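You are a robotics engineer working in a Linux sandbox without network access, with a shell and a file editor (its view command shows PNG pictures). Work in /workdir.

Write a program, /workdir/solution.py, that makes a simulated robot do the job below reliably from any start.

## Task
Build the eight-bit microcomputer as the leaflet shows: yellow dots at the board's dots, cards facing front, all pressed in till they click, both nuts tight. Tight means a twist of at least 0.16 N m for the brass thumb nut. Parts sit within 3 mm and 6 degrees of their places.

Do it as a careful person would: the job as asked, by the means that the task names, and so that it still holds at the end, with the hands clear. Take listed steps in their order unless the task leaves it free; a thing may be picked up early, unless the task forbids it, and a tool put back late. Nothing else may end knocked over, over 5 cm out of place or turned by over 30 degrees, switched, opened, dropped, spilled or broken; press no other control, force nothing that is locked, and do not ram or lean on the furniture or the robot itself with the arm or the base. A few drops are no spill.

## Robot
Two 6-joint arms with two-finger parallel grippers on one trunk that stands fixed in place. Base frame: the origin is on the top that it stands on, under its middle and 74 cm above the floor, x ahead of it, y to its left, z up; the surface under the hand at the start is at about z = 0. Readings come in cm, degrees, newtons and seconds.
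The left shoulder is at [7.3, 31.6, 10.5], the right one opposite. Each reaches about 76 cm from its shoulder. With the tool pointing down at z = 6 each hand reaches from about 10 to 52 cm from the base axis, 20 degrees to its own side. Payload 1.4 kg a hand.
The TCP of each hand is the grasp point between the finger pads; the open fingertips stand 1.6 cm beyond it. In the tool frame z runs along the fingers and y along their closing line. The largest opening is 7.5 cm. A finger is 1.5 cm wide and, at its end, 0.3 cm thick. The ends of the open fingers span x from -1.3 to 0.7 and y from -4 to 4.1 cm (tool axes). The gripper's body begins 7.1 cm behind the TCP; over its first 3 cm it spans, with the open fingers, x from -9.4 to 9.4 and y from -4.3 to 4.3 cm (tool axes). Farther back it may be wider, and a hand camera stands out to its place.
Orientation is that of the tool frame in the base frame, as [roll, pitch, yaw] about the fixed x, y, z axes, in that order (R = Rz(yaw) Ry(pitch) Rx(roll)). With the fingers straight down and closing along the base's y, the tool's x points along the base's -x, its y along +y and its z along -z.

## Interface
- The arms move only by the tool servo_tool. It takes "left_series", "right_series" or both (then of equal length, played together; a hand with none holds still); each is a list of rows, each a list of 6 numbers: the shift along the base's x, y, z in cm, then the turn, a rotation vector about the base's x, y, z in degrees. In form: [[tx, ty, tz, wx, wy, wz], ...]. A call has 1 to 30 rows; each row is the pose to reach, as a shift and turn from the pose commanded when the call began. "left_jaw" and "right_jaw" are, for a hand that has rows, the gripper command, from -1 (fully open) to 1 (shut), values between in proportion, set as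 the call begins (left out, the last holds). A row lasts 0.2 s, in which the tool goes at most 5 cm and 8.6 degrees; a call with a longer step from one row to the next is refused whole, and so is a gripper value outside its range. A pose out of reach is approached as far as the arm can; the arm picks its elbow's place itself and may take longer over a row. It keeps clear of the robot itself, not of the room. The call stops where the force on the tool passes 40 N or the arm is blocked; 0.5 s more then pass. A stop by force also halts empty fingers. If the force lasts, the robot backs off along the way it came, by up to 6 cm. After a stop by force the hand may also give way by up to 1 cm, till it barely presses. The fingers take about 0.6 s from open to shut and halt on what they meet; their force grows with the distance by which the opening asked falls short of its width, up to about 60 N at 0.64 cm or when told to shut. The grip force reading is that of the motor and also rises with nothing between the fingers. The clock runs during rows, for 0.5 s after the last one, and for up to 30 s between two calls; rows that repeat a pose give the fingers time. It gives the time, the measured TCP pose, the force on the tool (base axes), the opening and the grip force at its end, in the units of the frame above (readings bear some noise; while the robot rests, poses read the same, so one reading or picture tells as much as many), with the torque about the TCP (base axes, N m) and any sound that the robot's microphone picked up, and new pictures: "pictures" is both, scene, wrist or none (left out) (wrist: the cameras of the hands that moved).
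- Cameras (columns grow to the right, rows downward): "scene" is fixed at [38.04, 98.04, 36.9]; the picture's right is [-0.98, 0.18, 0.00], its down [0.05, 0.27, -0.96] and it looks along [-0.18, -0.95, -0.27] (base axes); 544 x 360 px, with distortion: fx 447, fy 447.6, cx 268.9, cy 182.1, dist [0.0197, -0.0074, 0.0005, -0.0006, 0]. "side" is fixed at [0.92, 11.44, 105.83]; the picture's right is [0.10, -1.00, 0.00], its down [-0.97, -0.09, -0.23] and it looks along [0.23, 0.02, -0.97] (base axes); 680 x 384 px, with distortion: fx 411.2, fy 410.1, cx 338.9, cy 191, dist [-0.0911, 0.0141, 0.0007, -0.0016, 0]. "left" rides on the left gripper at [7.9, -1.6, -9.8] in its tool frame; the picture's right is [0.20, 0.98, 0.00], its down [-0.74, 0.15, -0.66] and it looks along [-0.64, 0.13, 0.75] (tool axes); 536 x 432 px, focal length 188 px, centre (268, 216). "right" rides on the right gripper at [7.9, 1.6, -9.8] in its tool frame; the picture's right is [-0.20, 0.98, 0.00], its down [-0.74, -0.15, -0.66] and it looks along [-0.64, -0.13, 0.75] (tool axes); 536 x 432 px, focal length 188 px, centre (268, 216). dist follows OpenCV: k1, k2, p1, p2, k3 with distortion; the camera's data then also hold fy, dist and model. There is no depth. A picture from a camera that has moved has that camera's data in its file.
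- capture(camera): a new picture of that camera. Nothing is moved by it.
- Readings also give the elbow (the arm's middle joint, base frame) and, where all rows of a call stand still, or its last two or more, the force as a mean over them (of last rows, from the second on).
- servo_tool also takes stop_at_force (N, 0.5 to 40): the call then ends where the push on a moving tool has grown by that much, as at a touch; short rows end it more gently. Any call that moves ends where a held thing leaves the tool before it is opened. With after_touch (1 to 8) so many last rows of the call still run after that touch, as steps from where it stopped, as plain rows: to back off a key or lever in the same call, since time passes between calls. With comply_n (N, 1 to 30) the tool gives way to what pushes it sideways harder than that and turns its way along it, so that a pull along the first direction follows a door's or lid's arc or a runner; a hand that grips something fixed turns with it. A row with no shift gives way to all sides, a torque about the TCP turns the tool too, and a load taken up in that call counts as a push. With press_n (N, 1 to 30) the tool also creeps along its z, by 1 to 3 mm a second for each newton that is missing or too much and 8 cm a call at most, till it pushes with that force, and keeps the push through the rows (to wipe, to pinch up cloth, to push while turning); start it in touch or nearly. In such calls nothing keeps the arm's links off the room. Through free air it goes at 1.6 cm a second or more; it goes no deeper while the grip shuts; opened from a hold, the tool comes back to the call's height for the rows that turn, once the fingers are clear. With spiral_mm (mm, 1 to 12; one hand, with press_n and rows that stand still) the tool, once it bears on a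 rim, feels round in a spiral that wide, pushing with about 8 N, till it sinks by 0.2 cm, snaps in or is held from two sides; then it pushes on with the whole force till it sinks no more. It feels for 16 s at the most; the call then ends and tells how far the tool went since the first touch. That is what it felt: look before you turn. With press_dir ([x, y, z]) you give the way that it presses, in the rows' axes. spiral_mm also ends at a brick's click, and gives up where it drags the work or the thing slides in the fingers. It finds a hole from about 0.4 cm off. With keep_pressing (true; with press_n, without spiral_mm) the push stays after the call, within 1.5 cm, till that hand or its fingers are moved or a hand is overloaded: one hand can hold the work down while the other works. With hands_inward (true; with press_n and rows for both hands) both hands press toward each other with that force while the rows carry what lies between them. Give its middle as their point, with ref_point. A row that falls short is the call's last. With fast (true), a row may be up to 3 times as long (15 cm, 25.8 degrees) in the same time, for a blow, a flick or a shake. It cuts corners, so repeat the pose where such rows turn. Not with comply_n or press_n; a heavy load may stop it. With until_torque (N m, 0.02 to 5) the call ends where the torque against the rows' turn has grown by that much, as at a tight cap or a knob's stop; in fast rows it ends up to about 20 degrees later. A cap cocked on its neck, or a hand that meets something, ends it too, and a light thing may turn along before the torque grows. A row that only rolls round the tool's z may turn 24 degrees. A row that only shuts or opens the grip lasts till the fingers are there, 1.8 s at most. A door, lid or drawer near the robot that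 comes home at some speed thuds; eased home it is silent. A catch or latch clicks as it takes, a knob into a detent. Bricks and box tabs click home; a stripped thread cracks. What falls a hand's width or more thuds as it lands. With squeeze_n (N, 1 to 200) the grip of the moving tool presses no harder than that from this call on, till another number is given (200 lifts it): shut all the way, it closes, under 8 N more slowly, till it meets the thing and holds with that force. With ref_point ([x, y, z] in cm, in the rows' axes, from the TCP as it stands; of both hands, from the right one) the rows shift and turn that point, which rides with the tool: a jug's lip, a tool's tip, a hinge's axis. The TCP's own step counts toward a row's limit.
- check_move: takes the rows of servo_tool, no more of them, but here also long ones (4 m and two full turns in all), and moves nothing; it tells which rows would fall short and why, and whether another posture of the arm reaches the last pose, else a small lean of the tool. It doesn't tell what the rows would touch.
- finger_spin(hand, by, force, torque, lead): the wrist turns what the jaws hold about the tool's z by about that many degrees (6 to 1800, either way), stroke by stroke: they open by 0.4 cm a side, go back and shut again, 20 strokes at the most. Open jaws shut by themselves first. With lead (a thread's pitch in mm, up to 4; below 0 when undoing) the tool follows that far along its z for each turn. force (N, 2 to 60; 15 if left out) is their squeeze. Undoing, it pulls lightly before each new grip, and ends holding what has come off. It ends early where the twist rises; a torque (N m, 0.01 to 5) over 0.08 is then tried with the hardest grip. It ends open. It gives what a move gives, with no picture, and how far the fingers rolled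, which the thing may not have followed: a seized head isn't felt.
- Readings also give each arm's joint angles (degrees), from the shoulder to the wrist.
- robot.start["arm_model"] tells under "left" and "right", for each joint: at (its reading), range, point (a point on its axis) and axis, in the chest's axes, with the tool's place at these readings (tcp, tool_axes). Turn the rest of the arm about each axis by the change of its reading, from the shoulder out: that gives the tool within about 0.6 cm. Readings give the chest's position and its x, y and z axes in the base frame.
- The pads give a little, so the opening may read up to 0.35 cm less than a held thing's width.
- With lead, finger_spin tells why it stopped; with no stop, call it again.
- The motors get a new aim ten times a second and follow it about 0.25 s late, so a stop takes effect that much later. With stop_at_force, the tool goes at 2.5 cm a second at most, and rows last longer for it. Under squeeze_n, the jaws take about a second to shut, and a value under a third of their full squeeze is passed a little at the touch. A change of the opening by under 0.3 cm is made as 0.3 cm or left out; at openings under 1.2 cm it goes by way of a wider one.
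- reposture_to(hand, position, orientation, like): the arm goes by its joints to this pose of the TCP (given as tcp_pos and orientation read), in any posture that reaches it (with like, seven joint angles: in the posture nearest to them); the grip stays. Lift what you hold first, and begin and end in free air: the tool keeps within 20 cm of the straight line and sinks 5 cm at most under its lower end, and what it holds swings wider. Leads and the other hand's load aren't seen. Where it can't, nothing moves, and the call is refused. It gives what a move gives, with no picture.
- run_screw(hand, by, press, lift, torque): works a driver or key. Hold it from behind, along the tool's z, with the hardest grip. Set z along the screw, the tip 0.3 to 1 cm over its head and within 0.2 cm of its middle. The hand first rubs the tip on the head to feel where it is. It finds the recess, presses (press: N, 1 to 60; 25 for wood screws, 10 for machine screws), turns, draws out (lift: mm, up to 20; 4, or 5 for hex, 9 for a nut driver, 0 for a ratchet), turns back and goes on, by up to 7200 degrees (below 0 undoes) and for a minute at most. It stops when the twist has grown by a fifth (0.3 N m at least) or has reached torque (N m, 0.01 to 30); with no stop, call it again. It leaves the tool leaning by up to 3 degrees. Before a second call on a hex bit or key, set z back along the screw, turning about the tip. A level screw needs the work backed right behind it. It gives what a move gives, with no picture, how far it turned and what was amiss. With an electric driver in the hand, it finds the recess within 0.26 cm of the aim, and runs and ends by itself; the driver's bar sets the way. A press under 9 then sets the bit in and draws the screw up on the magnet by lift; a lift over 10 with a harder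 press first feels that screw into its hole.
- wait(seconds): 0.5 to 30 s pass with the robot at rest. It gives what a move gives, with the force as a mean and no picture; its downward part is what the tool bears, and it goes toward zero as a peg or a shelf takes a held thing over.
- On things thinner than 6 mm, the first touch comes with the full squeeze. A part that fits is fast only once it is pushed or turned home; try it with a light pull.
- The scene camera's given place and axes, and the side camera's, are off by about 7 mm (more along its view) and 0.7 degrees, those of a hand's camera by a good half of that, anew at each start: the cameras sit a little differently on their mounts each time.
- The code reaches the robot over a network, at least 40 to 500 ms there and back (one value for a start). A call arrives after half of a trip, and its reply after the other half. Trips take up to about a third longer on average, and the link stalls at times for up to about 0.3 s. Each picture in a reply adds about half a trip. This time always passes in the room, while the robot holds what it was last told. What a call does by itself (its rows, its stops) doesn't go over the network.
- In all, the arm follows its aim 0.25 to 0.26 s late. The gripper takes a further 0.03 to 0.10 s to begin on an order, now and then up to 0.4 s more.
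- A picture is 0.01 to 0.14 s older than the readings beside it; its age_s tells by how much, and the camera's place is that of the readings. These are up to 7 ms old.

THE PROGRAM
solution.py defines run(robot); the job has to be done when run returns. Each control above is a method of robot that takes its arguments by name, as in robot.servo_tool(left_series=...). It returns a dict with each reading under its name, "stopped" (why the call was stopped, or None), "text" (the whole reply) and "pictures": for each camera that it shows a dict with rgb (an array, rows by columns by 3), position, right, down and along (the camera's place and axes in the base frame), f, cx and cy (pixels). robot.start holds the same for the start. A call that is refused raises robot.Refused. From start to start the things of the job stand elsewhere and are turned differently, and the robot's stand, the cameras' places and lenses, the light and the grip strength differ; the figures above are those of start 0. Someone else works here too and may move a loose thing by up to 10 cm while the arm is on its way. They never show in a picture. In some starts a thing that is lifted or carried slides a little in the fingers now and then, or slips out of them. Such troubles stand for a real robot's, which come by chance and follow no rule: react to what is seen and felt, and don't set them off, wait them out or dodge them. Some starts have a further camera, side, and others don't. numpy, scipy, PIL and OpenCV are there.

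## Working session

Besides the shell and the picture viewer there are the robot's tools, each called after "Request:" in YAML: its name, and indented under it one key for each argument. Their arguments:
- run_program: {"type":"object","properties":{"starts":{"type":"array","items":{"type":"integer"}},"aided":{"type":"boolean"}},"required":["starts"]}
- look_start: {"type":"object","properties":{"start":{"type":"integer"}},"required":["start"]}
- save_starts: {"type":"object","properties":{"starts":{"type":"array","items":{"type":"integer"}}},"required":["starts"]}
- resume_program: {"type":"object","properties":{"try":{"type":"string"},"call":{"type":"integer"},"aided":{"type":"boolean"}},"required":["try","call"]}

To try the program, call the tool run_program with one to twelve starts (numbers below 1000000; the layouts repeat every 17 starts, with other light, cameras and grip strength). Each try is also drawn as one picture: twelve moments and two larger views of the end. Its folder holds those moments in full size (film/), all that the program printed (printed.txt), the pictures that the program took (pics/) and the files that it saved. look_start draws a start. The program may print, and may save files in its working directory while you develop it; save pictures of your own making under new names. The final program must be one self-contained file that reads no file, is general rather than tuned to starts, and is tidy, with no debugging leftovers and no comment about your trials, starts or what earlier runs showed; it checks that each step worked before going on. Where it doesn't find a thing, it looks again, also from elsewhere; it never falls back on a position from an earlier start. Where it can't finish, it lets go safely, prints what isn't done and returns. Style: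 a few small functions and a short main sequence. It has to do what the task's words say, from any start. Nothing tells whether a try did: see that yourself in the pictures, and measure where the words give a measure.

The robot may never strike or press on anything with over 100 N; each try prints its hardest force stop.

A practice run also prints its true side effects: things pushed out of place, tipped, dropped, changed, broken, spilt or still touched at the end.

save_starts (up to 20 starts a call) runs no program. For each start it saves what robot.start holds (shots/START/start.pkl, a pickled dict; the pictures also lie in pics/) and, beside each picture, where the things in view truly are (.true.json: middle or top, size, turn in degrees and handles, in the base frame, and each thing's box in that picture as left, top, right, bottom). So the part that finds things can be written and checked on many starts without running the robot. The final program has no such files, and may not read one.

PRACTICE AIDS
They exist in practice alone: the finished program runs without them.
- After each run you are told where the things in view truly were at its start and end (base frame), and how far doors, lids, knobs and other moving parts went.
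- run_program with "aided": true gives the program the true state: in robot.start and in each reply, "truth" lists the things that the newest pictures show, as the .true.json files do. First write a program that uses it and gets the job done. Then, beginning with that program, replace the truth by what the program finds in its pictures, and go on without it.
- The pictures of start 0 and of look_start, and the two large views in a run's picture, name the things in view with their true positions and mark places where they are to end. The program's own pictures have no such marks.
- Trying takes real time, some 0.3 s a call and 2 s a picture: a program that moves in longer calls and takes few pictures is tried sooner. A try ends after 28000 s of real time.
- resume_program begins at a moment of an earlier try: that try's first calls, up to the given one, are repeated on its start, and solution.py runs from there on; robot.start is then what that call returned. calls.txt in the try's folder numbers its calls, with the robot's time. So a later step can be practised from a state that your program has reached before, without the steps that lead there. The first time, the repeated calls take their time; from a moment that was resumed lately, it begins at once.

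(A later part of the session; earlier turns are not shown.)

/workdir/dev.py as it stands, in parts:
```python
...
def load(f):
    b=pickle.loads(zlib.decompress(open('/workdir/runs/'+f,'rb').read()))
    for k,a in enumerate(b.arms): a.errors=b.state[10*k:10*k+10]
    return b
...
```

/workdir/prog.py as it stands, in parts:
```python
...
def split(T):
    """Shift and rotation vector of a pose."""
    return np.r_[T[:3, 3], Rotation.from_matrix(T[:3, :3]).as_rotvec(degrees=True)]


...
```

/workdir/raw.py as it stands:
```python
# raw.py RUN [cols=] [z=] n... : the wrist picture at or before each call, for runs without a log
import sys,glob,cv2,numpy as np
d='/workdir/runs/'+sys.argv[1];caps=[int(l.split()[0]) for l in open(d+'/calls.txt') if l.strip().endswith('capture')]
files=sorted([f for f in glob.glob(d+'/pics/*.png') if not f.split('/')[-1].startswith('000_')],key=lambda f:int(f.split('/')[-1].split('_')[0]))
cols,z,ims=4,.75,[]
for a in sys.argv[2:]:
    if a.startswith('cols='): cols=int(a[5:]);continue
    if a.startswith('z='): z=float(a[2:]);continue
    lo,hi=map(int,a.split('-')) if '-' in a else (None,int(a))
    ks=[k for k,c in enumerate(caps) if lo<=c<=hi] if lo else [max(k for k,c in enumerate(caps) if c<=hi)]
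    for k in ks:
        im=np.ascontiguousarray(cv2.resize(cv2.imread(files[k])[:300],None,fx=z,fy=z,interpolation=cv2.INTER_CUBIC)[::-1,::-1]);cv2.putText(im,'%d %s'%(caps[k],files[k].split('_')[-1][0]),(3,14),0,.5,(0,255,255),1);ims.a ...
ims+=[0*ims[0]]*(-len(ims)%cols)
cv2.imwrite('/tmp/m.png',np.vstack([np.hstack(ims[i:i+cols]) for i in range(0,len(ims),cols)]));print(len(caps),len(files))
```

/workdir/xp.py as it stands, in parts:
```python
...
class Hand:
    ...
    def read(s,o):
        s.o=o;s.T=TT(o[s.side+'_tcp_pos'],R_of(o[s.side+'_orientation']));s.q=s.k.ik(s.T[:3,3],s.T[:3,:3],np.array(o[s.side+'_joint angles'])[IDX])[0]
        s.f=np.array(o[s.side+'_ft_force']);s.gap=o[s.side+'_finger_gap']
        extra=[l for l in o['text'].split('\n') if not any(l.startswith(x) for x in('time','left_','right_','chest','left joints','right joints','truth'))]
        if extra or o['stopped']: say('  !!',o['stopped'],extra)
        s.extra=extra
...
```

View /tmp/m.png

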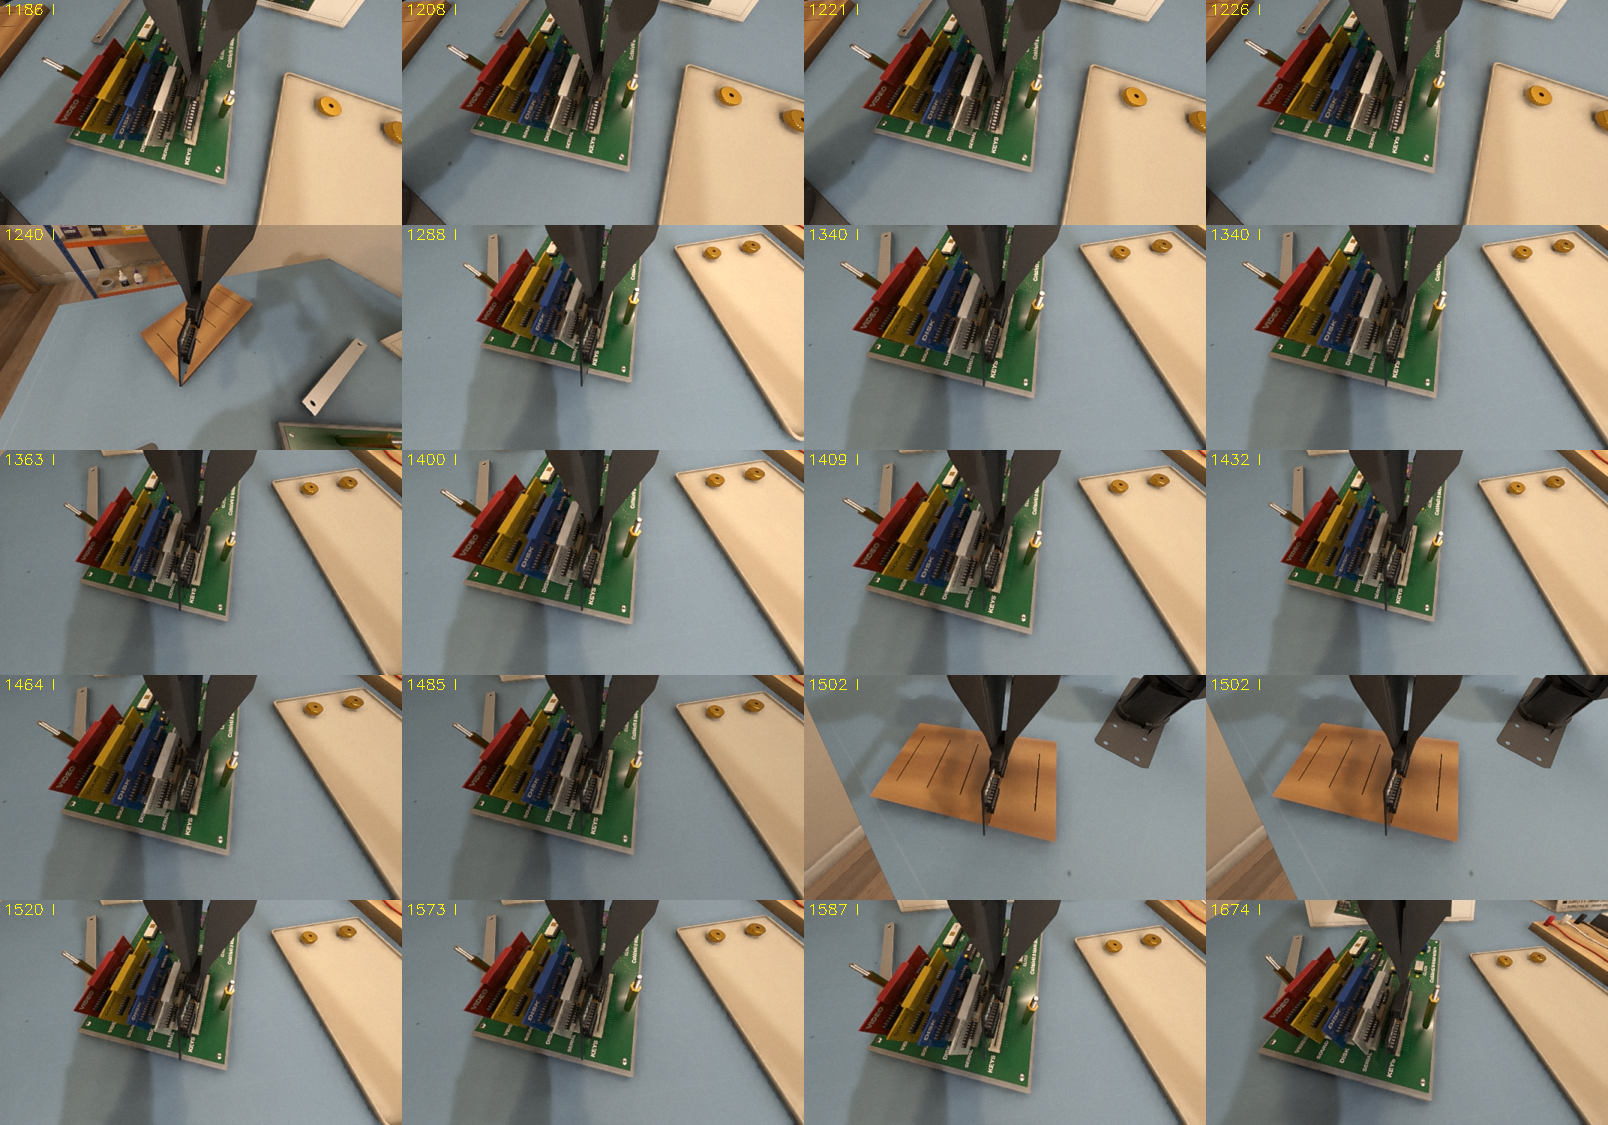

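```bash
cd /workdir && sed -n 1218,1242p runs/044_start262/calls.txt | tr '\n' ';'; python raw.py 044_start262 cols=3 z=1 1208 1221-1238 1288 1340; python - <<'E'
import cv2
a=cv2.imread('/tmp/m.png');b=cv2.imread('/workdir/runs/044_start262/film/07_2689s.png');print(b.shape)
b=cv2.resize(b[60:300,100:340],None,fx=2.5,fy=2.5,interpolation=cv2.INTER_CUBIC);cv2.imwrite('/tmp/n.png',b)
E
```

```text
1218 2269.8 s servo_tool;1219 2270.3 s check_move;1220 2272.9 s servo_tool;1221 2273.5 s capture;1222 2274.7 s check_move;1223 2275.3 s check_move;1224 2277.3 s servo_tool;1225 2279.4 s servo_tool;1226 2279.9 s capture;1227 2281.9 s servo_tool;1228 2283.6 s servo_tool;1229 2285.2 s servo_tool;1230 2287.0 s servo_tool;1231 2288.6 s servo_tool;1232 2291.6 s servo_tool;1233 2295.8 s servo_tool;1234 2297.1 s reposture_to;1235 2298.3 s reposture_to;1236 2303.3 s servo_tool;1237 2303.9 s capture;1238 2314.3 s servo_tool;1239 2316.7 s servo_tool;1240 2317.3 s capture;1241 2322.9 s servo_tool;1242 2323.5 s capture;391 391
(400, 640, 3)
```

View /tmp/m.png

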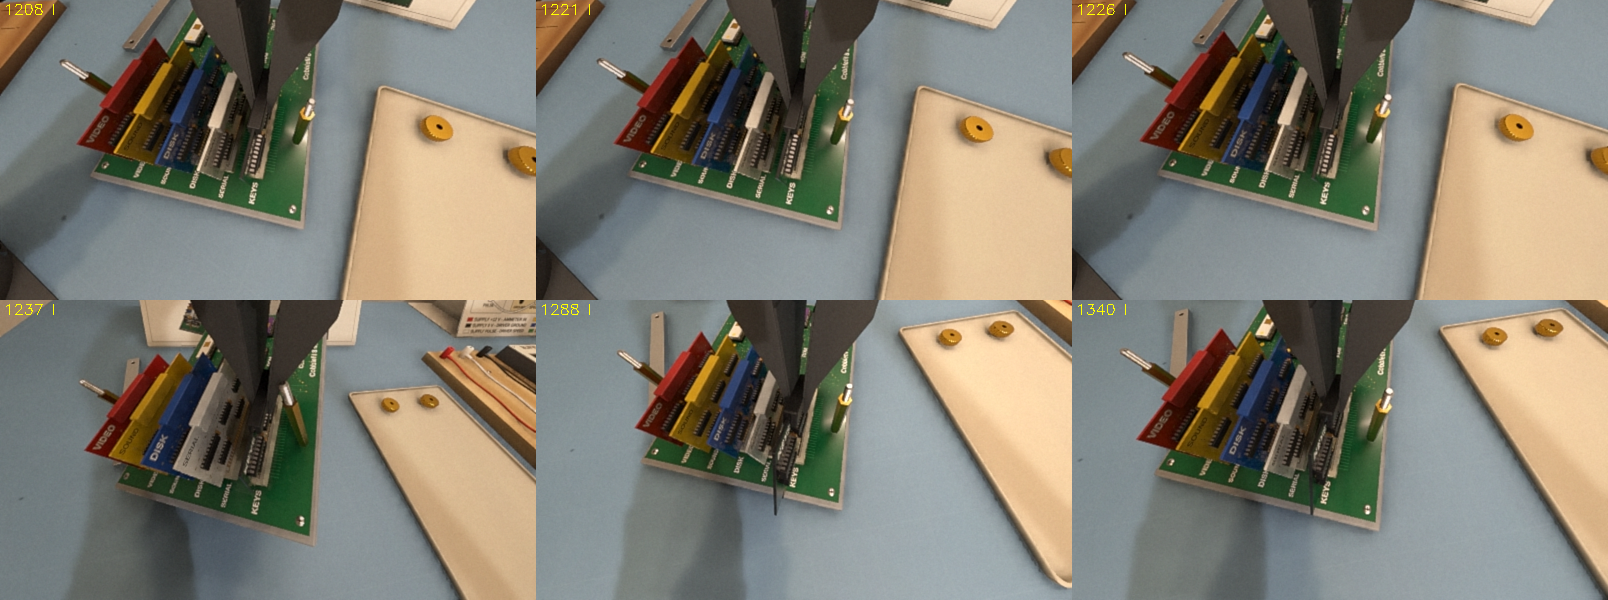

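View /tmp/n.png

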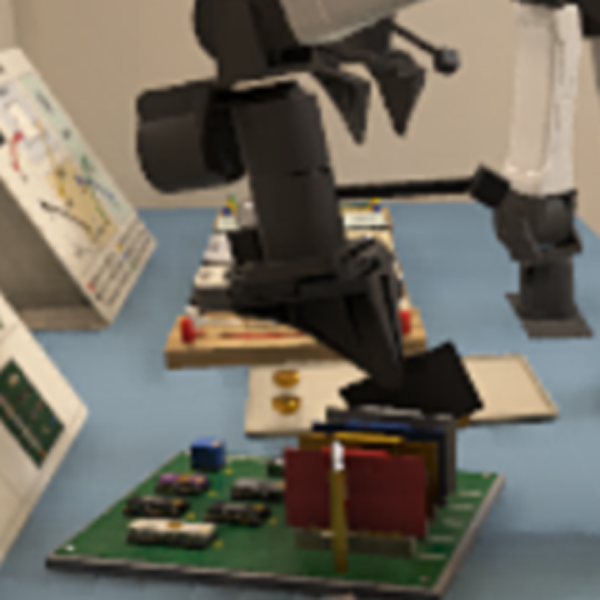

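```bash
cd /workdir && python - <<'E'
import glob,re,collections
C=collections.Counter();R=[]
for f in sorted(glob.glob('runs/03[89]*/log.txt')+glob.glob('runs/04[0-3]*/log.txt')):
    cur=None;L=open(f).read().split('\n')
    for i,l in enumerate(L):
        if ' FIT ' in l: cur=l.split('FIT ')[1].split(' real')[0];top=False;last=None;z=[]
        if ' plan ' in l and 'tilt' in l: tilt=int(re.search(r'tilt (\d+)',l).group(1))
        if 'press_top' in l: top=True
        if 'landed' in l: land=l.split('miss')[1];z=[]
        m=re.search(r'push (\d+) \[(.*?)\] \[(.*?)\]',l)
        if m: last=int(m.group(1));F=float(m.group(2).split()[2]);z.append(float(m.group(3).split()[2]))
        if cur and 'card' in cur and ('heard: snap' in l or 'askew' in l):
            k=(last+3 if last else 0) if 'snap' in l else 'none'
            C[top,k]+=1
            if k=='none' or k>=22 or top: R.append((f[5:17],cur,tilt,top,k,F,land,z))
print(sorted(C.items(),key=str))
for r in R: print(*r)
E
python raw.py 044_start262 cols=5 z=.6 1587-1900
```

```text
[((False, 'none'), 2), ((False, 13), 39), ((False, 16), 87), ((False, 19), 51), ((False, 22), 40), ((False, 25), 9), ((False, 28), 1)]
038_start173 red card 5 False 22 21.6  [ 0.08  0.05 -0.16] true [0.1  0.02 0.5  1.   1.  ] [-0.01, -0.04, -0.16, -0.03, -0.48]
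038_start179 red card 10 False 22 17.3  [-0.03 -0.03 -0.17] true [0.09 0.01 0.5  0.   1.  ] [-0.02, -0.06, -0.05, -0.05, -0.56]
038_start179 white card 5 False 22 18.8  [-0.07 -0.04 -0.17] true [0.15 0.01 0.5  0.   1.  ] [-0.05, -0.05, -0.04, -0.05, -0.51]
038_start182 red card 10 False 22 16.0  [-0.01 -0.   -0.19] true [ 0.07 -0.04  0.5   0.    1.  ] [-0.02, -0.04, -0.07, -0.07, -0.5]
038_start182 yellow card 10 False 22 16.4  [-0.02  0.   -0.21] true [0.09 0.01 0.5  0.   1.  ] [-0.01, -0.08, -0.04, -0.06, -0.51]
038_start182 blue card 10 False 25 20.3  [ 0.02  0.01 -0.17] true [ 0.08 -0.03  0.5   0.    1.  ] [-0.02, -0.05, -0.06, -0.05, -0.15, -0.54]
038_start182 white card 5 False 25 20.6  [-0.07 -0.   -0.22] true [0.1  0.02 0.5  0.   1.  ] [-0.01, -0.06, -0.05, -0.08, -0.07, -0.42]
038_start182 black card 5 False 22 13.2  [-0.04 -0.01 -0.22] true [ 0.19 -0.05  0.5   1.    0.  ] [-0.02, -0.06, -0.05, -0.38, -0.22]
038_start183 yellow card 15 False 25 19.6  [-0.18 -0.   -0.18] true [ 0.19  0.01  0.5  -1.    0.  ] [-0.03, -0.07, -0.07, -0.16, -0.1, -0.54]
038_start183 blue card 10 False 22 16.8  [-0.01  0.   -0.16] true [ 0.2   0.01  0.6  -1.    0.  ] [-0.02, -0.07, -0.12, -0.09, -0.51]
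038_start183 black card 5 False 22 17.9  [-0.16 -0.03 -0.16] true [ 0.22  0.01  0.6  -1.    1.  ] [-0.03, -0.06, -0.12, -0.07, -0.51]
038_start184 yellow card 10 False 22 16.1  [ 0.12  0.03 -0.16] true [-0.03 -0.06  0.6   0.    0.  ] [-0.01, -0.17, -0.05, -0.04, -0.49]
038_start184 white card 15 False 22 17.1  [-0.01  0.01 -0.11] true [-0.12 -0.04  0.6   0.    0.  ] [-0.04, -0.14, -0.06, -0.1, -0.49]
038_start186 blue card 5 False none 26.6  [-0.03  0.02 -0.13] true [0.13 0.06 0.5  0.   1.  ] [-0.01, -0.03, -0.04, -0.04, -0.1, -0.27]
039_start188 red card 5 False 22 19.9  [-0.03 -0.06 -0.21] true [ 0.02 -0.02  0.5   0.    1.  ] [-0.06, -0.05, -0.03, -0.11, -0.45]
039_start192 black card 5 False 22 20.5  [-0.03  0.05 -0.25] true [-0.08  0.02  0.5   0.    1.  ] [-0.05, -0.02, -0.04, -0.03, -0.44]
039_start199 red card 10 False 22 17.5  [-0.08  0.02 -0.18] true [ 0.07 -0.04  0.6   0.    0.  ] [-0.06, -0.11, -0.05, -0.05, -0.48]
039_start199 yellow card 10 False 28 22.3  [-0.06  0.03 -0.23] true [0.09 0.01 0.5  0.   1.  ] [-0.04, -0.1, -0.04, -0.05, -0.07, -0.13, -0.5]
039_start199 blue card 15 False 22 19.9  [-0.03  0.03 -0.2 ] true [ 0.08 -0.03  0.5   0.    1.  ] [-0.03, -0.11, -0.06, -0.04, -0.46]
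039_start199 white card 10 False 22 19.0  [-0.08  0.01 -0.17] true [ 0.19 -0.    0.5   0.    0.  ] [-0.04, -0.05, -0.13, -0.07, -0.42]
039_start199 black card 5 False 22 19.1  [-0.1  -0.02 -0.23] true [ 0.09 -0.03  0.5   0.    0.  ] [-0.02, -0.04, -0.08, -0.07, -0.48]
039_start200 red card 15 False 22 17.5  [-0.08  0.01 -0.22] true [ 0.18  0.01  0.5  -1.    1.  ] [-0.03, -0.04, -0.08, -0.13, -0.51]
039_start200 yellow card 10 False 22 14.8  [-0.08  0.   -0.22] true [ 0.09  0.01  0.5  -1.    0.  ] [-0.04, -0.07, -0.08, -0.09, -0.43]
039_start200 blue card 10 False 25 17.5  [-0.04  0.02 -0.18] true [ 0.1   0.01  0.5  -1.    1.  ] [-0.09, -0.1, -0.05, -0.06, -0.09, -0.41]
039_start200 white card 5 False 22 17.0  [-0.09 -0.01 -0.17] true [0.11 0.01 0.5  0.   1.  ] [-0.03, -0.06, -0.05, -0.11, -0.47]
039_start201 red card 10 False 22 17.8  [-0.06  0.01 -0.21] true [-0.12  0.    0.5   0.    0.  ] [-0.01, -0.06, -0.06, -0.12, -0.44]
039_start201 yellow card 10 False 22 17.5  [-0.01 -0.   -0.22] true [-0.13 -0.05  0.5   0.    1.  ] [-0.0, -0.1, -0.04, -0.08, -0.5]
039_start201 black card 20 False 22 16.0  [-0.01  0.05 -0.16] true [-0.11  0.01  0.6   0.    0.  ] [-0.02, -0.07, -0.05, -0.05, -0.61]
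039_start203 black card 5 False 22 21.3  [-0.03 -0.03 -0.31] true [-0.05  0.08  0.3   0.    3.  ] [-0.15, -0.05, -0.05, -0.2, -0.55]
040_start205 red card 5 False 22 19.9  [ 0.01 -0.05 -0.21] true [ 0.12 -0.01  0.5   0.    1.  ] [-0.04, -0.04, -0.05, -0.09]
040_start205 yellow card 20 False 22 21.0  [ 0.07  0.04 -0.29] true [ 0.06 -0.02  0.5   0.    0.  ] [-0.02, -0.04, -0.16, -0.36, -0.56]
040_start211 yellow card 15 False 22 23.7  [-0.09  0.06 -0.22] true [-0.06 -0.01  0.5   1.    1.  ] [-0.02, -0.07, -0.09, -0.09, -0.35]
040_start211 white card 5 False 25 24.0  [-0.16  0.08 -0.22] true [ 0.19 -0.02  0.5   1.    1.  ] [-0.02, -0.03, -0.03, -0.03, -0.14, -0.48]
040_start211 black card 10 False 22 22.4  [ 0.06  0.1  -0.22] true [0.16 0.01 0.5  1.   1.  ] [-0.02, -0.08, -0.04, -0.02, -0.52]
040_start218 red card 10 False 22 17.9  [ 0.05  0.02 -0.23] true [-0.04 -0.12  0.5   0.    0.  ] [-0.04, -0.16, -0.07, -0.04, -0.37]
040_start218 blue card 15 False 22 16.4  [ 0.09  0.04 -0.15] true [ 0.08 -0.03  0.6   0.    0.  ] [-0.08, -0.1, -0.03, -0.09, -0.49]
040_start218 white card 15 False 22 15.5  [-0.02  0.03 -0.19] true [-0.02 -0.06  0.5   0.    0.  ] [-0.03, -0.12, -0.05, -0.06, -0.51]
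042_start204 blue card 5 False 22 22.0  [-0.08  0.   -0.15] true [ 0.2 -0.1  0.6  1.   0. ] [-0.04, -0.02, -0.09, -0.02, -0.5]
042_start213 red card 10 False 22 17.5  [-0.04 -0.05 -0.13] true [ 0.09 -0.09  0.6   0.    1.  ] [-0.06, -0.1, -0.07, -0.11, -0.44]
042_start213 yellow card 5 False 22 18.5  [-0.05 -0.05 -0.18] true [0.14 0.01 0.5  0.   1.  ] [-0.02, -0.04, -0.03, -0.08, -0.53]
042_start213 white card 5 False 22 19.4  [-0.06 -0.06 -0.21] true [0.05 0.01 0.5  0.   1.  ] [-0.04, -0.03, -0.04, -0.08]
042_start216 red card 10 False 25 20.2  [-0.01  0.14 -0.23] true [ 0.07 -0.04  0.5   1.    1.  ] [-0.01, -0.06, -0.04, -0.12, -0.07, -0.52]
042_start216 yellow card 10 False 25 19.6  [-0.02  0.13 -0.23] true [0.09 0.01 0.5  1.   1.  ] [-0.05, -0.07, -0.05, -0.08, -0.09, -0.48]
042_start216 blue card 15 False 22 18.6  [-0.03  0.12 -0.19] true [ 0.08 -0.03  0.5   1.    0.  ] [-0.03, -0.06, -0.05, -0.1, -0.48]
042_start216 white card 10 False 22 19.2  [-0.1   0.11 -0.18] true [ 0.19 -0.    0.5   1.    1.  ] [-0.01, -0.05, -0.04, -0.14, -0.43]
042_start216 black card 5 False 25 22.3  [-0.09  0.08 -0.18] true [ 0.19 -0.05  0.6   1.    0.  ] [-0.02, -0.06, -0.1, -0.09, -0.05, -0.41]
042_start217 red card 15 False 22 14.8  [-0.06 -0.05 -0.2 ] true [ 0.08  0.02  0.5  -1.    1.  ] [-0.02, -0.05, -0.09, -0.1, -0.5]
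042_start217 yellow card 10 False 22 17.7  [-0.09 -0.04 -0.17] true [ 0.09  0.01  0.6  -1.    1.  ] [-0.05, -0.07, -0.08, -0.13, -0.46]
042_start217 blue card 10 False 22 17.1  [ 0.02 -0.03 -0.17] true [ 0.2   0.01  0.6  -1.    0.  ] [-0.0, -0.07, -0.11, -0.12, -0.5]
042_start217 white card 5 False 25 17.6  [-0.04 -0.04 -0.16] true [ 0.11  0.01  0.5  -1.    0.  ] [-0.02, -0.02, -0.04, -0.17, -0.1, -0.47]
042_start225 blue card 10 False 22 22.1  [-0.14  0.07 -0.2 ] true [0.16 0.04 0.4  0.   2.  ] [-0.01, -0.02, -0.04, -0.1, -0.47]
043_start109 red card 5 False none 27.2  [-0.1  -0.02 -0.37] true [ 0.06 -0.06  0.3   0.    1.  ] [-0.03, -0.05, -0.06, -0.04, -0.22, -0.2]
391 391
```

View /tmp/m.png

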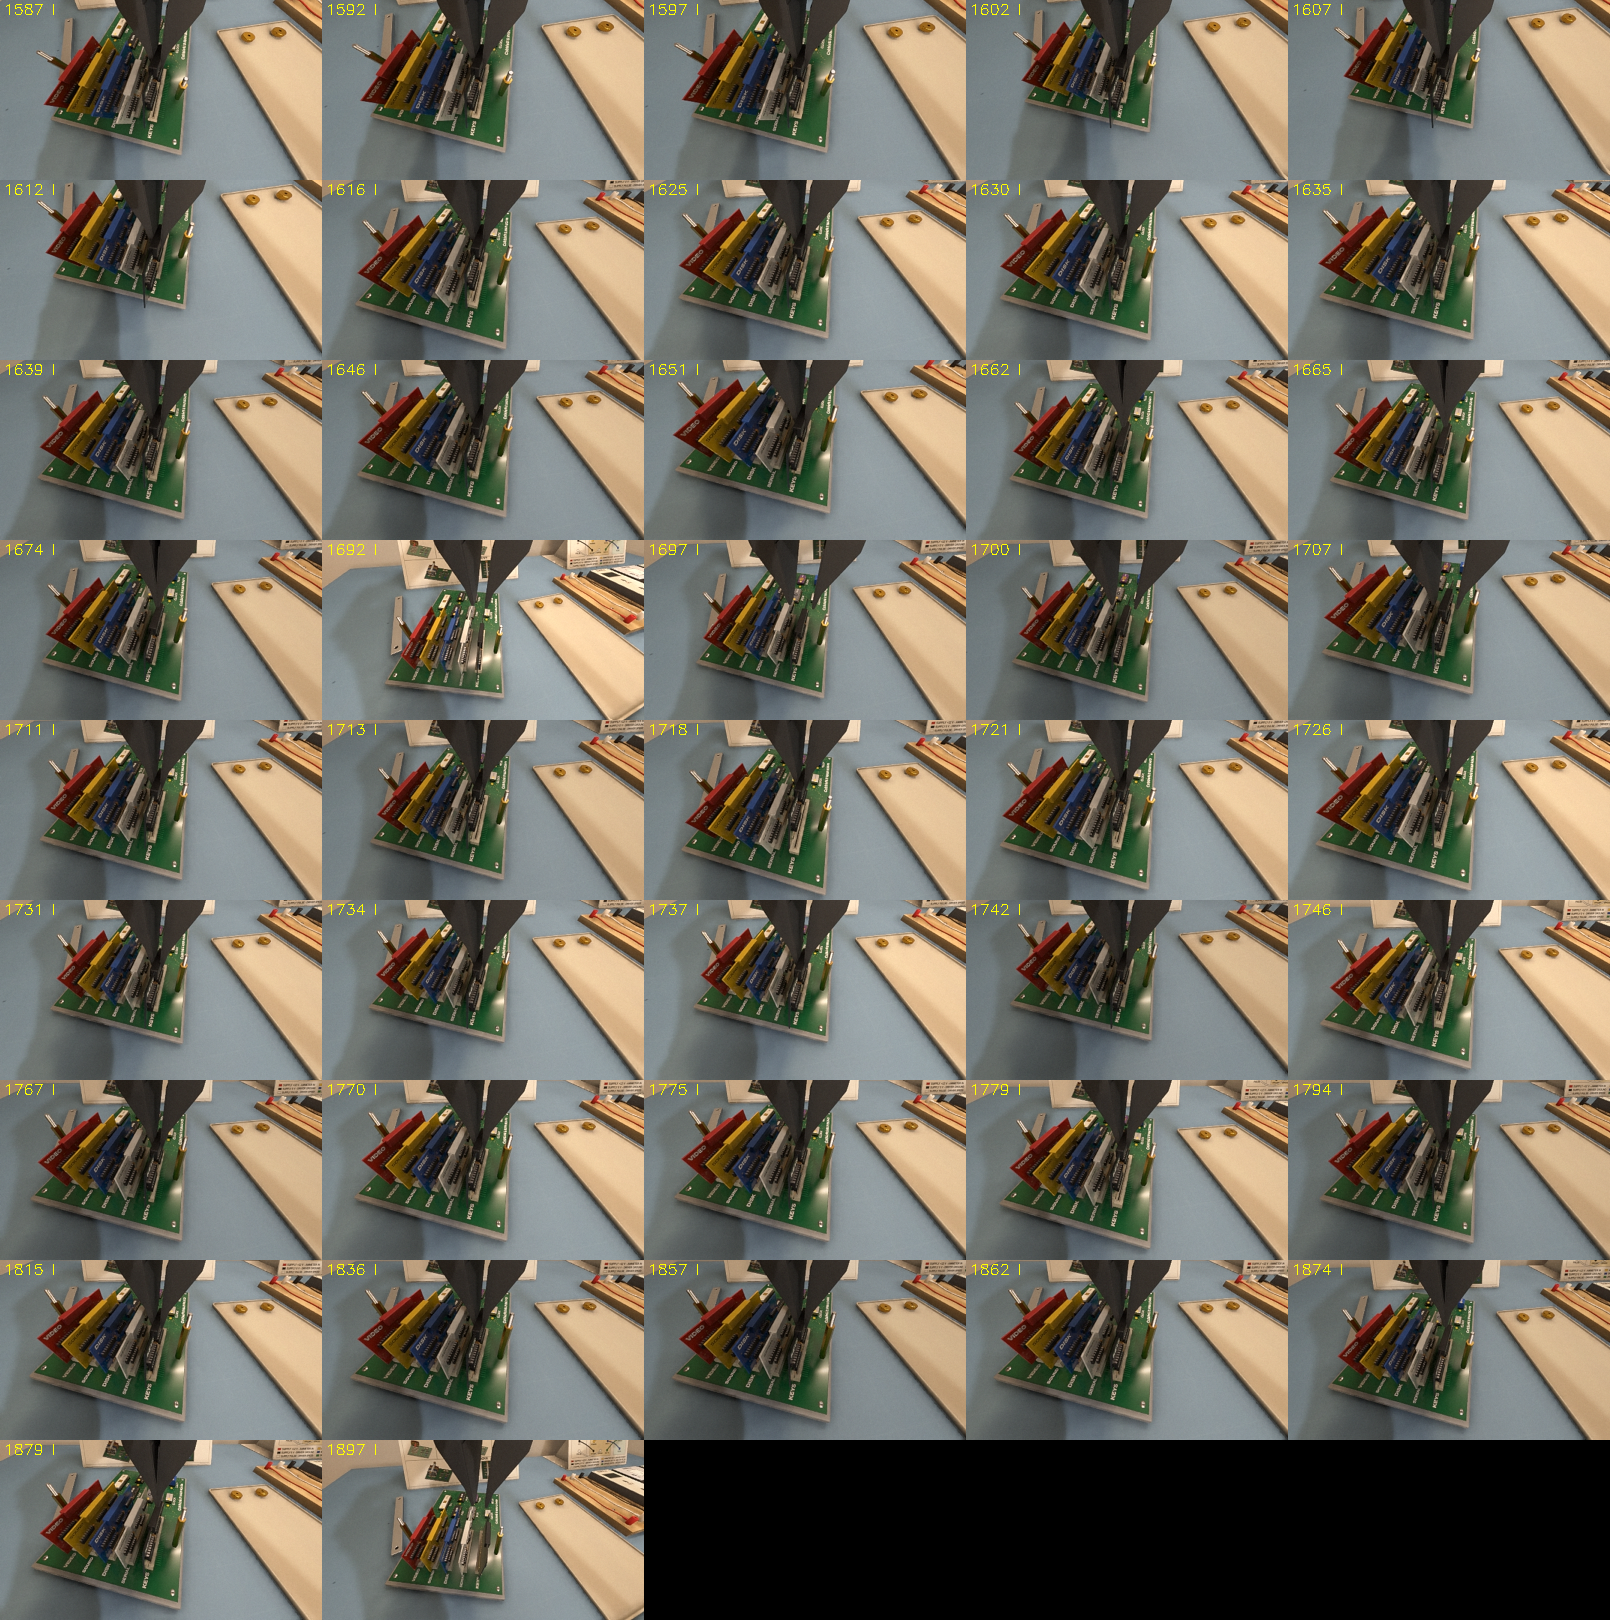

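```bash
cd /workdir && python raw.py 044_start262 cols=4 z=.75 1651 1879 1897-1960; python - <<'E'
L=[l.split() for l in open('/workdir/runs/044_start262/calls.txt')]
for lo,hi in((1648,1692),(1858,1935)):
    print(' '.join('%s%s(%.1f)'%(L[i][0],L[i][3][:2].upper() if L[i][3]!='servo_tool' else 's',float(L[i][1])-float(L[i-1][1])) for i in range(lo,hi)));print()
E
```

```text
391 391
1649s(2.0) 1650s(1.9) 1651CA(0.5) 1652s(2.0) 1653s(1.5) 1654s(1.5) 1655s(1.5) 1656s(1.4) 1657s(2.4) 1658s(1.5) 1659s(2.1) 1660s(2.4) 1661s(2.6) 1662CA(0.5) 1663CH(1.2) 1664s(2.6) 1665CA(0.5) 1666CH(1.1) 1667s(2.6) 1668CH(0.6) 1669s(2.7) 1670CH(0.5) 1671s(2.6) 1672CH(0.5) 1673s(2.7) 1674CA(0.5) 1675CH(1.1) 1676CH(0.6) 1677s(2.2) 1678s(1.9) 1679s(1.4) 1680s(1.5) 1681s(1.4) 1682s(1.5) 1683s(1.6) 1684s(1.4) 1685s(2.8) 1686s(2.1) 1687s(2.0) 1688s(2.7) 1689RE(1.3) 1690RE(1.3) 1691s(2.5) 1692CA(0.5)

1859CH(0.6) 1860s(1.6) 1861s(2.1) 1862CA(0.5) 1863s(2.1) 1864s(1.5) 1865s(1.7) 1866s(1.6) 1867s(1.5) 1868s(1.4) 1869s(2.9) 1870s(1.7) 1871s(2.1) 1872s(2.5) 1873s(2.9) 1874CA(0.5) 1875CH(1.3) 1876s(2.5) 1877CH(0.6) 1878s(2.8) 1879CA(0.5) 1880CH(1.3) 1881CH(0.5) 1882s(2.2) 1883s(2.1) 1884s(1.7) 1885s(1.6) 1886s(1.7) 1887s(1.5) 1888s(1.4) 1889s(1.4) 1890s(2.9) 1891s(2.1) 1892s(2.0) 1893s(2.8) 1894RE(1.3) 1895RE(1.3) 1896s(2.2) 1897CA(0.5) 1898CH(3.0) 1899CH(0.6) 1900s(2.5) 1901s(1.8) 1902CA(0.6) 1903CH(2.5) 1904s(1.7) 1905CA(0.6) 1906CH(1.2) 1907s(2.5) 1908CH(0.5) 1909s(2.7) 1910CH(0.5) 1911s(2.7) 1912CH(0.6) 1913s(2.7) 1914CH(0.5) 1915s(2.7) 1916CH(0.6) 1917s(2.6) 1918CA(0.5) 1919CH(1.1) 1920s(2.7) 1921CA(0.6) 1922s(2.3) 1923s(2.7) 1924s(2.0) 1925CA(0.5) 1926s(3.0) 1927CA(0.6) 1928CH(2.4) 1929CH(0.5) 1930s(1.6) 1931s(1.5) 1932CA(0.5) 1933CH(1.2) 1934s(2.4) 1935CH(0.6)
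```

View /tmp/m.png

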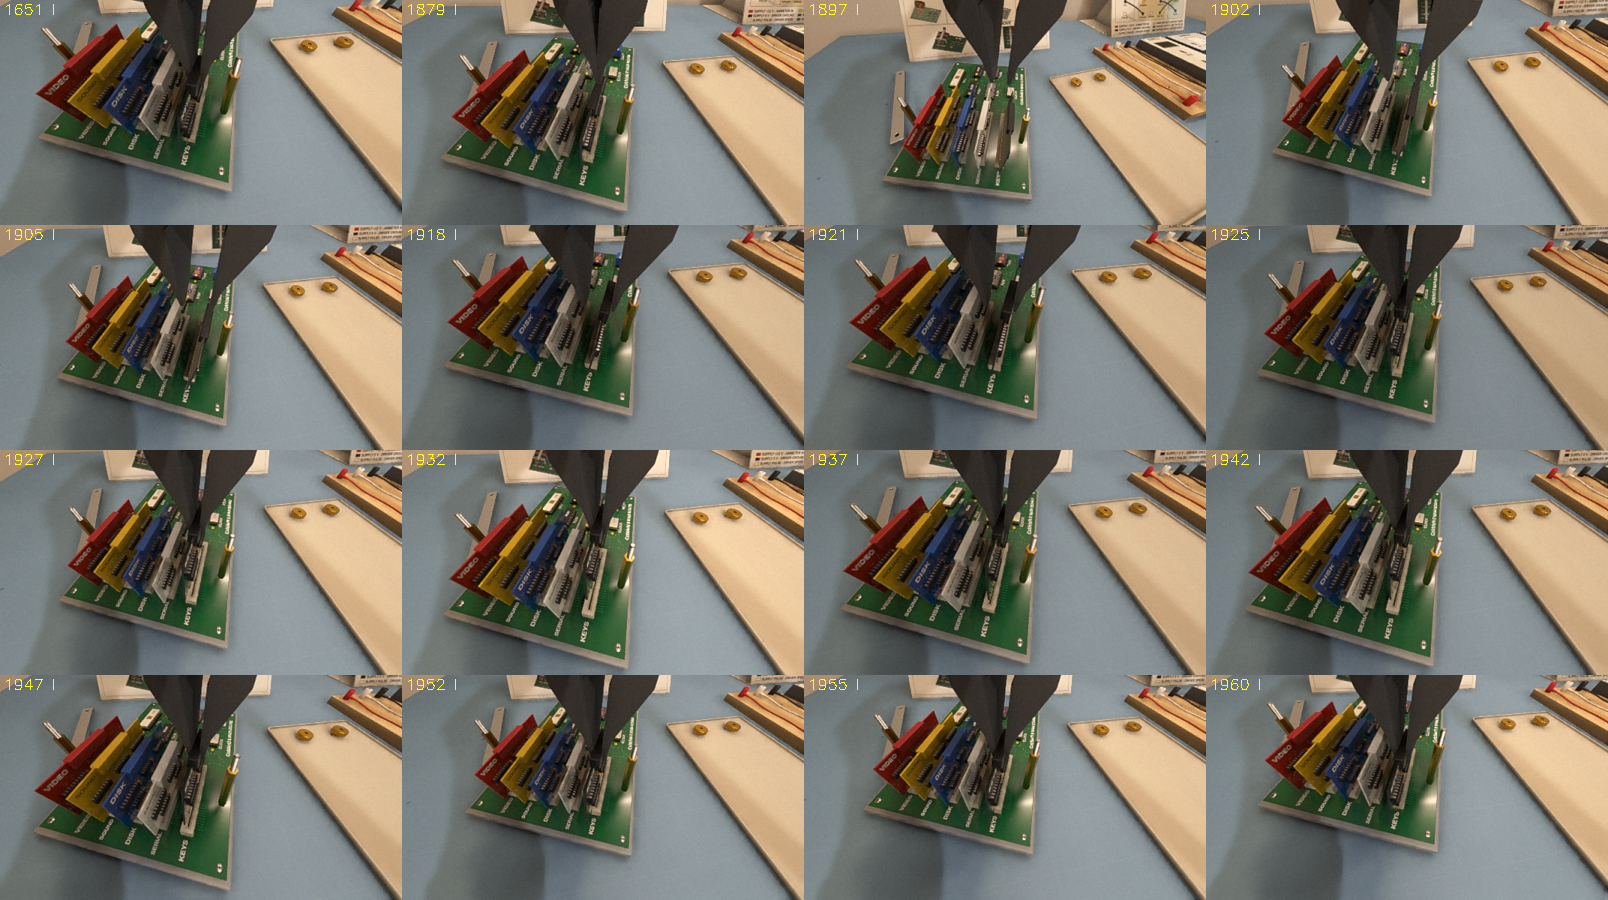

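```bash
cd /workdir && python raw.py 044_start262 cols=5 z=.6 95-330; python - <<'E'
L=[l.split() for l in open('/workdir/runs/044_start262/calls.txt')]
for lo,hi in((105,150),(205,300)):
    print(' '.join('%s%s(%.1f)'%(L[i][0],L[i][3][:2].upper() if L[i][3]!='servo_tool' else 's',float(L[i][1])-float(L[i-1][1])) for i in range(lo,hi)));print()
E
```

```text
391 391
106s(2.7) 107CH(0.6) 108s(2.6) 109CA(0.6) 110CH(1.1) 111s(2.6) 112CA(0.5) 113CH(1.1) 114CH(0.6) 115s(2.1) 116s(2.1) 117CA(0.5) 118s(2.2) 119s(1.6) 120s(2.7) 121s(1.4) 122s(2.1) 123s(2.1) 124s(2.3) 125CA(0.5) 126CH(1.1) 127s(2.5) 128CA(0.5) 129CH(1.0) 130s(2.7) 131CA(0.5) 132CH(1.0) 133CH(0.6) 134s(2.3) 135s(2.5) 136s(1.6) 137s(1.7) 138s(1.6) 139s(1.6) 140s(1.9) 141s(3.9) 142s(2.1) 143s(2.0) 144s(2.6) 145RE(1.2) 146RE(1.3) 147s(6.1) 148s(4.1) 149CA(0.5) 150CH(2.9)

206s(2.4) 207CH(0.6) 208s(2.6) 209CH(0.6) 210s(2.6) 211CA(0.6) 212CH(1.0) 213s(2.8) 214CH(0.5) 215s(2.7) 216CH(0.5) 217s(2.7) 218CA(0.5) 219CH(1.0) 220CH(0.7) 221s(2.0) 222s(2.0) 223CA(0.5) 224s(2.1) 225s(2.4) 226s(1.5) 227s(2.1) 228s(2.0) 229s(2.3) 230CA(0.6) 231CH(1.0) 232s(2.7) 233CA(0.5) 234CH(1.0) 235CH(0.7) 236s(2.3) 237s(2.2) 238s(1.6) 239s(1.6) 240s(1.8) 241s(1.6) 242s(1.7) 243s(1.7) 244s(3.6) 245s(2.1) 246s(2.0) 247s(2.7) 248RE(1.2) 249RE(1.3) 250s(5.9) 251s(1.8) 252CA(0.6) 253CH(2.8) 254CH(0.6) 255s(6.0) 256s(3.8) 257s(2.3) 258CA(0.6) 259CH(1.9) 260s(2.0) 261CA(0.5) 262CH(1.2) 263s(2.6) 264CH(0.6) 265s(2.6) 266CH(0.6) 267s(2.8) 268CH(0.5) 269s(2.8) 270CA(0.5) 271s(2.4) 272s(3.4) 273s(2.0) 274CA(0.6) 275s(2.2) 276s(1.6) 277s(2.1) 278s(2.1) 279CH(1.5) 280CH(0.5) 281s(6.0) 282s(3.8) 283s(1.9) 284CA(0.5) 285CH(1.5) 286s(2.1) 287CA(0.5) 288CH(1.0) 289s(2.6) 290CH(0.5) 291CH(0.5) 292s(2.9) 293CH(0.6) 294s(3.0) 295CA(0.6) 296s(2.2) 297s(3.7) 298s(2.0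) 299s(6.0) 300s(4.1)
```

View /tmp/m.png

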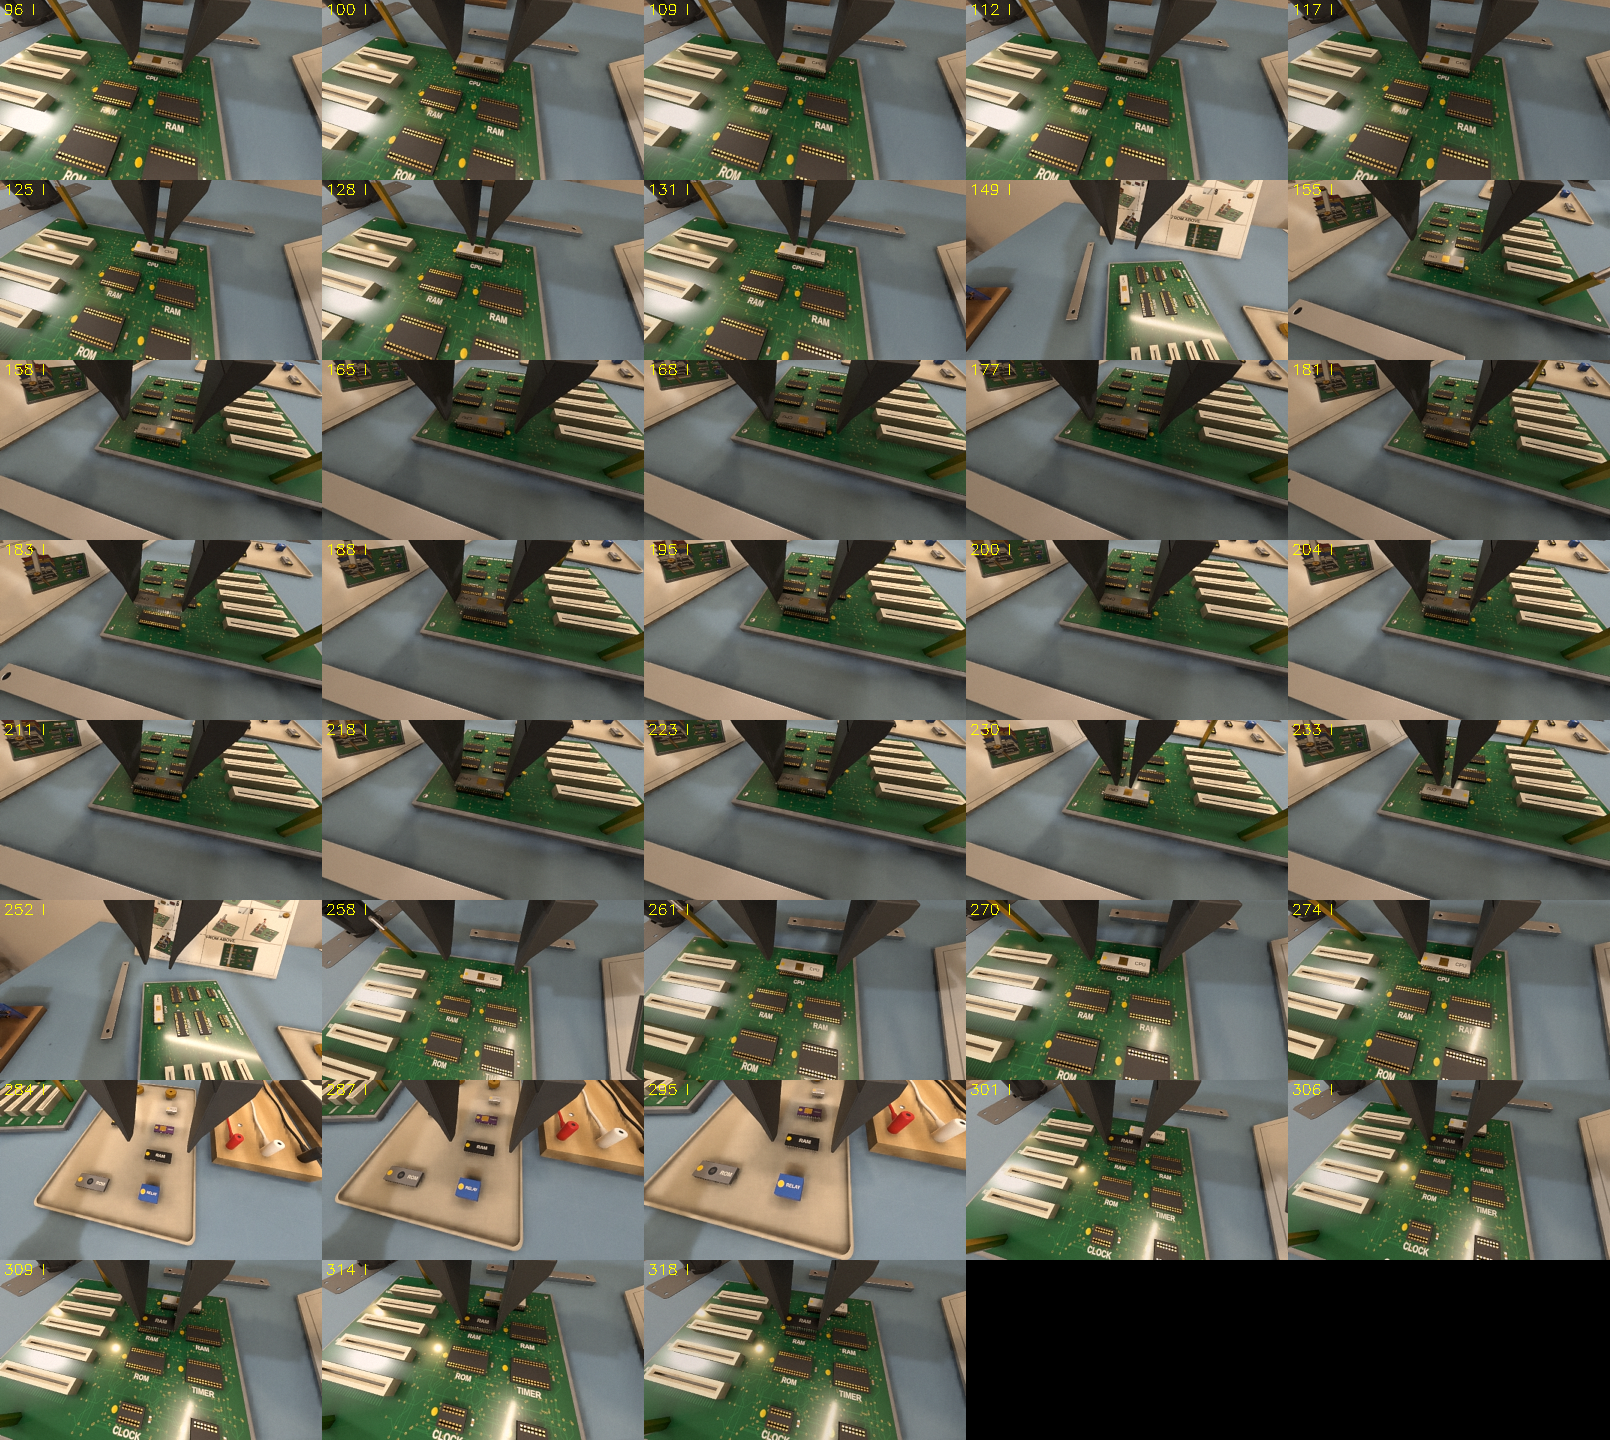

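```bash
cd /workdir && python - <<'E'
import glob,re,collections,pickle
C=collections.defaultdict(collections.Counter);R=[]
for f in sorted(glob.glob('runs/03[4589]*/log.txt')+glob.glob('runs/04[0-3]*/log.txt')):
    cur=None;L=open(f).read().split('\n');deaf=False
    for i,l in enumerate(L):
        if ' FIT ' in l: cur=l.split('FIT ')[1].split(' real')[0];top=False;last=None;z=[];Fs=[];deaf=False
        if ' plan ' in l and 'tilt' in l: tilt=int(re.search(r'tilt (\d+)',l).group(1))
        if 'DEAF' in l: deaf=True
        if 'press_top' in l: top=True;z=[];Fs=[];last=None
        if 'landed' in l: land=l.split('true')[1];z=[];Fs=[]
        m=re.search(r'push (\d+) \[(.*?)\] \[(.*?)\]',l)
        if m: last=int(m.group(1));Fs.append(round(float(m.group(2).split()[2])));z.append(float(m.group(3).split()[2]))
        if cur and not any(w in cur for w in('card','nut','bar')) and ('heard: snap' in l or ('SETBACK' in l and not deaf and ('click' in l or 'blocked' in l))):
            k=(last+3 if last else 0) if 'snap' in l else 99
            C[cur[-11:],top][k]+=1
            if k>=28: R.append((f[5:17],cur[:9],tilt,top,k,Fs[-3:],land,z))
for k in sorted(C): print(k,sorted(C[k].items()))
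for r in R: print(*r)
Z=collections.Counter()
for f in glob.glob('runs/03[89]*/data.pkl')+glob.glob('runs/04[02]*/data.pkl'):
    S=pickle.load(open(f,'rb'))['snaps'];seen={}
    for s in S[len(S)*2//3:]:
        for t in s['truth'] or []:
            if 'processor' in t['name']: seen=t
    if seen: Z[tuple(seen['foot_top_z']),seen['centre'][2],seen['tilt']]+=1
print(Z)
E
```

```text
('clock', False) [(13, 16), (16, 11)]
('clock', True) [(13, 9), (16, 27), (19, 6), (99, 1)]
('memory chip', False) [(11, 1), (13, 24), (16, 17), (19, 2)]
('memory chip', True) [(0, 3), (13, 27), (16, 53), (19, 9), (22, 1), (99, 3)]
('processor', False) [(13, 1), (16, 1), (19, 1)]
('processor', True) [(13, 2), (16, 31), (19, 26), (22, 8), (99, 1)]
('relay', False) [(11, 7), (13, 18), (16, 13), (99, 1)]
('relay', True) [(13, 5), (16, 19), (19, 5)]
('timer', False) [(11, 4), (13, 12), (16, 7), (19, 2)]
('timer', True) [(0, 1), (13, 7), (16, 32), (19, 5)]
('window chip', False) [(11, 2), (13, 11), (16, 5), (19, 1)]
('window chip', True) [(0, 1), (13, 12), (16, 37), (19, 1)]
039_start202 relay 10 False 99 []  [-0.06 -0.07  0.13  0.    1.  ] []
040_start218 first mem 5 True 99 [26, 26, 31]  [-0.03 -0.03  0.13  0.    0.  ] [-0.12, -0.04, -0.03, -0.03, -0.09, -0.43, -0.09]
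040_start219 second me 5 True 99 [25, 28, 30]  [-0.03 -0.03  0.13  0.    0.  ] [-0.16, -0.1, -0.13, -0.07, -0.31, -0.24, -0.1]
040_start228 clock 5 True 99 [26, 28, 31]  [-0.04  0.11  0.13  0.    1.  ] [-0.16, -0.08, -0.13, -0.05, -0.06, -0.28, -0.19]
042_start207 second me 20 True 99 [22, 26, 27]  [0.04 0.07 0.23 1.   0.  ] [-0.33, -0.11, -0.09, -0.15, -0.21, -0.11, -0.55]
042_start212 processor 5 True 99 [27, 28, 31]  [0.   0.   0.13 0.   1.  ] [-0.21, -0.08, -0.09, -0.1, -0.16, -0.08, -0.22, -0.37]
Counter({((1.5, 2.3), 1.9, 0): 47, ((0.4, 1.9), 1.1, 172): 1})
```

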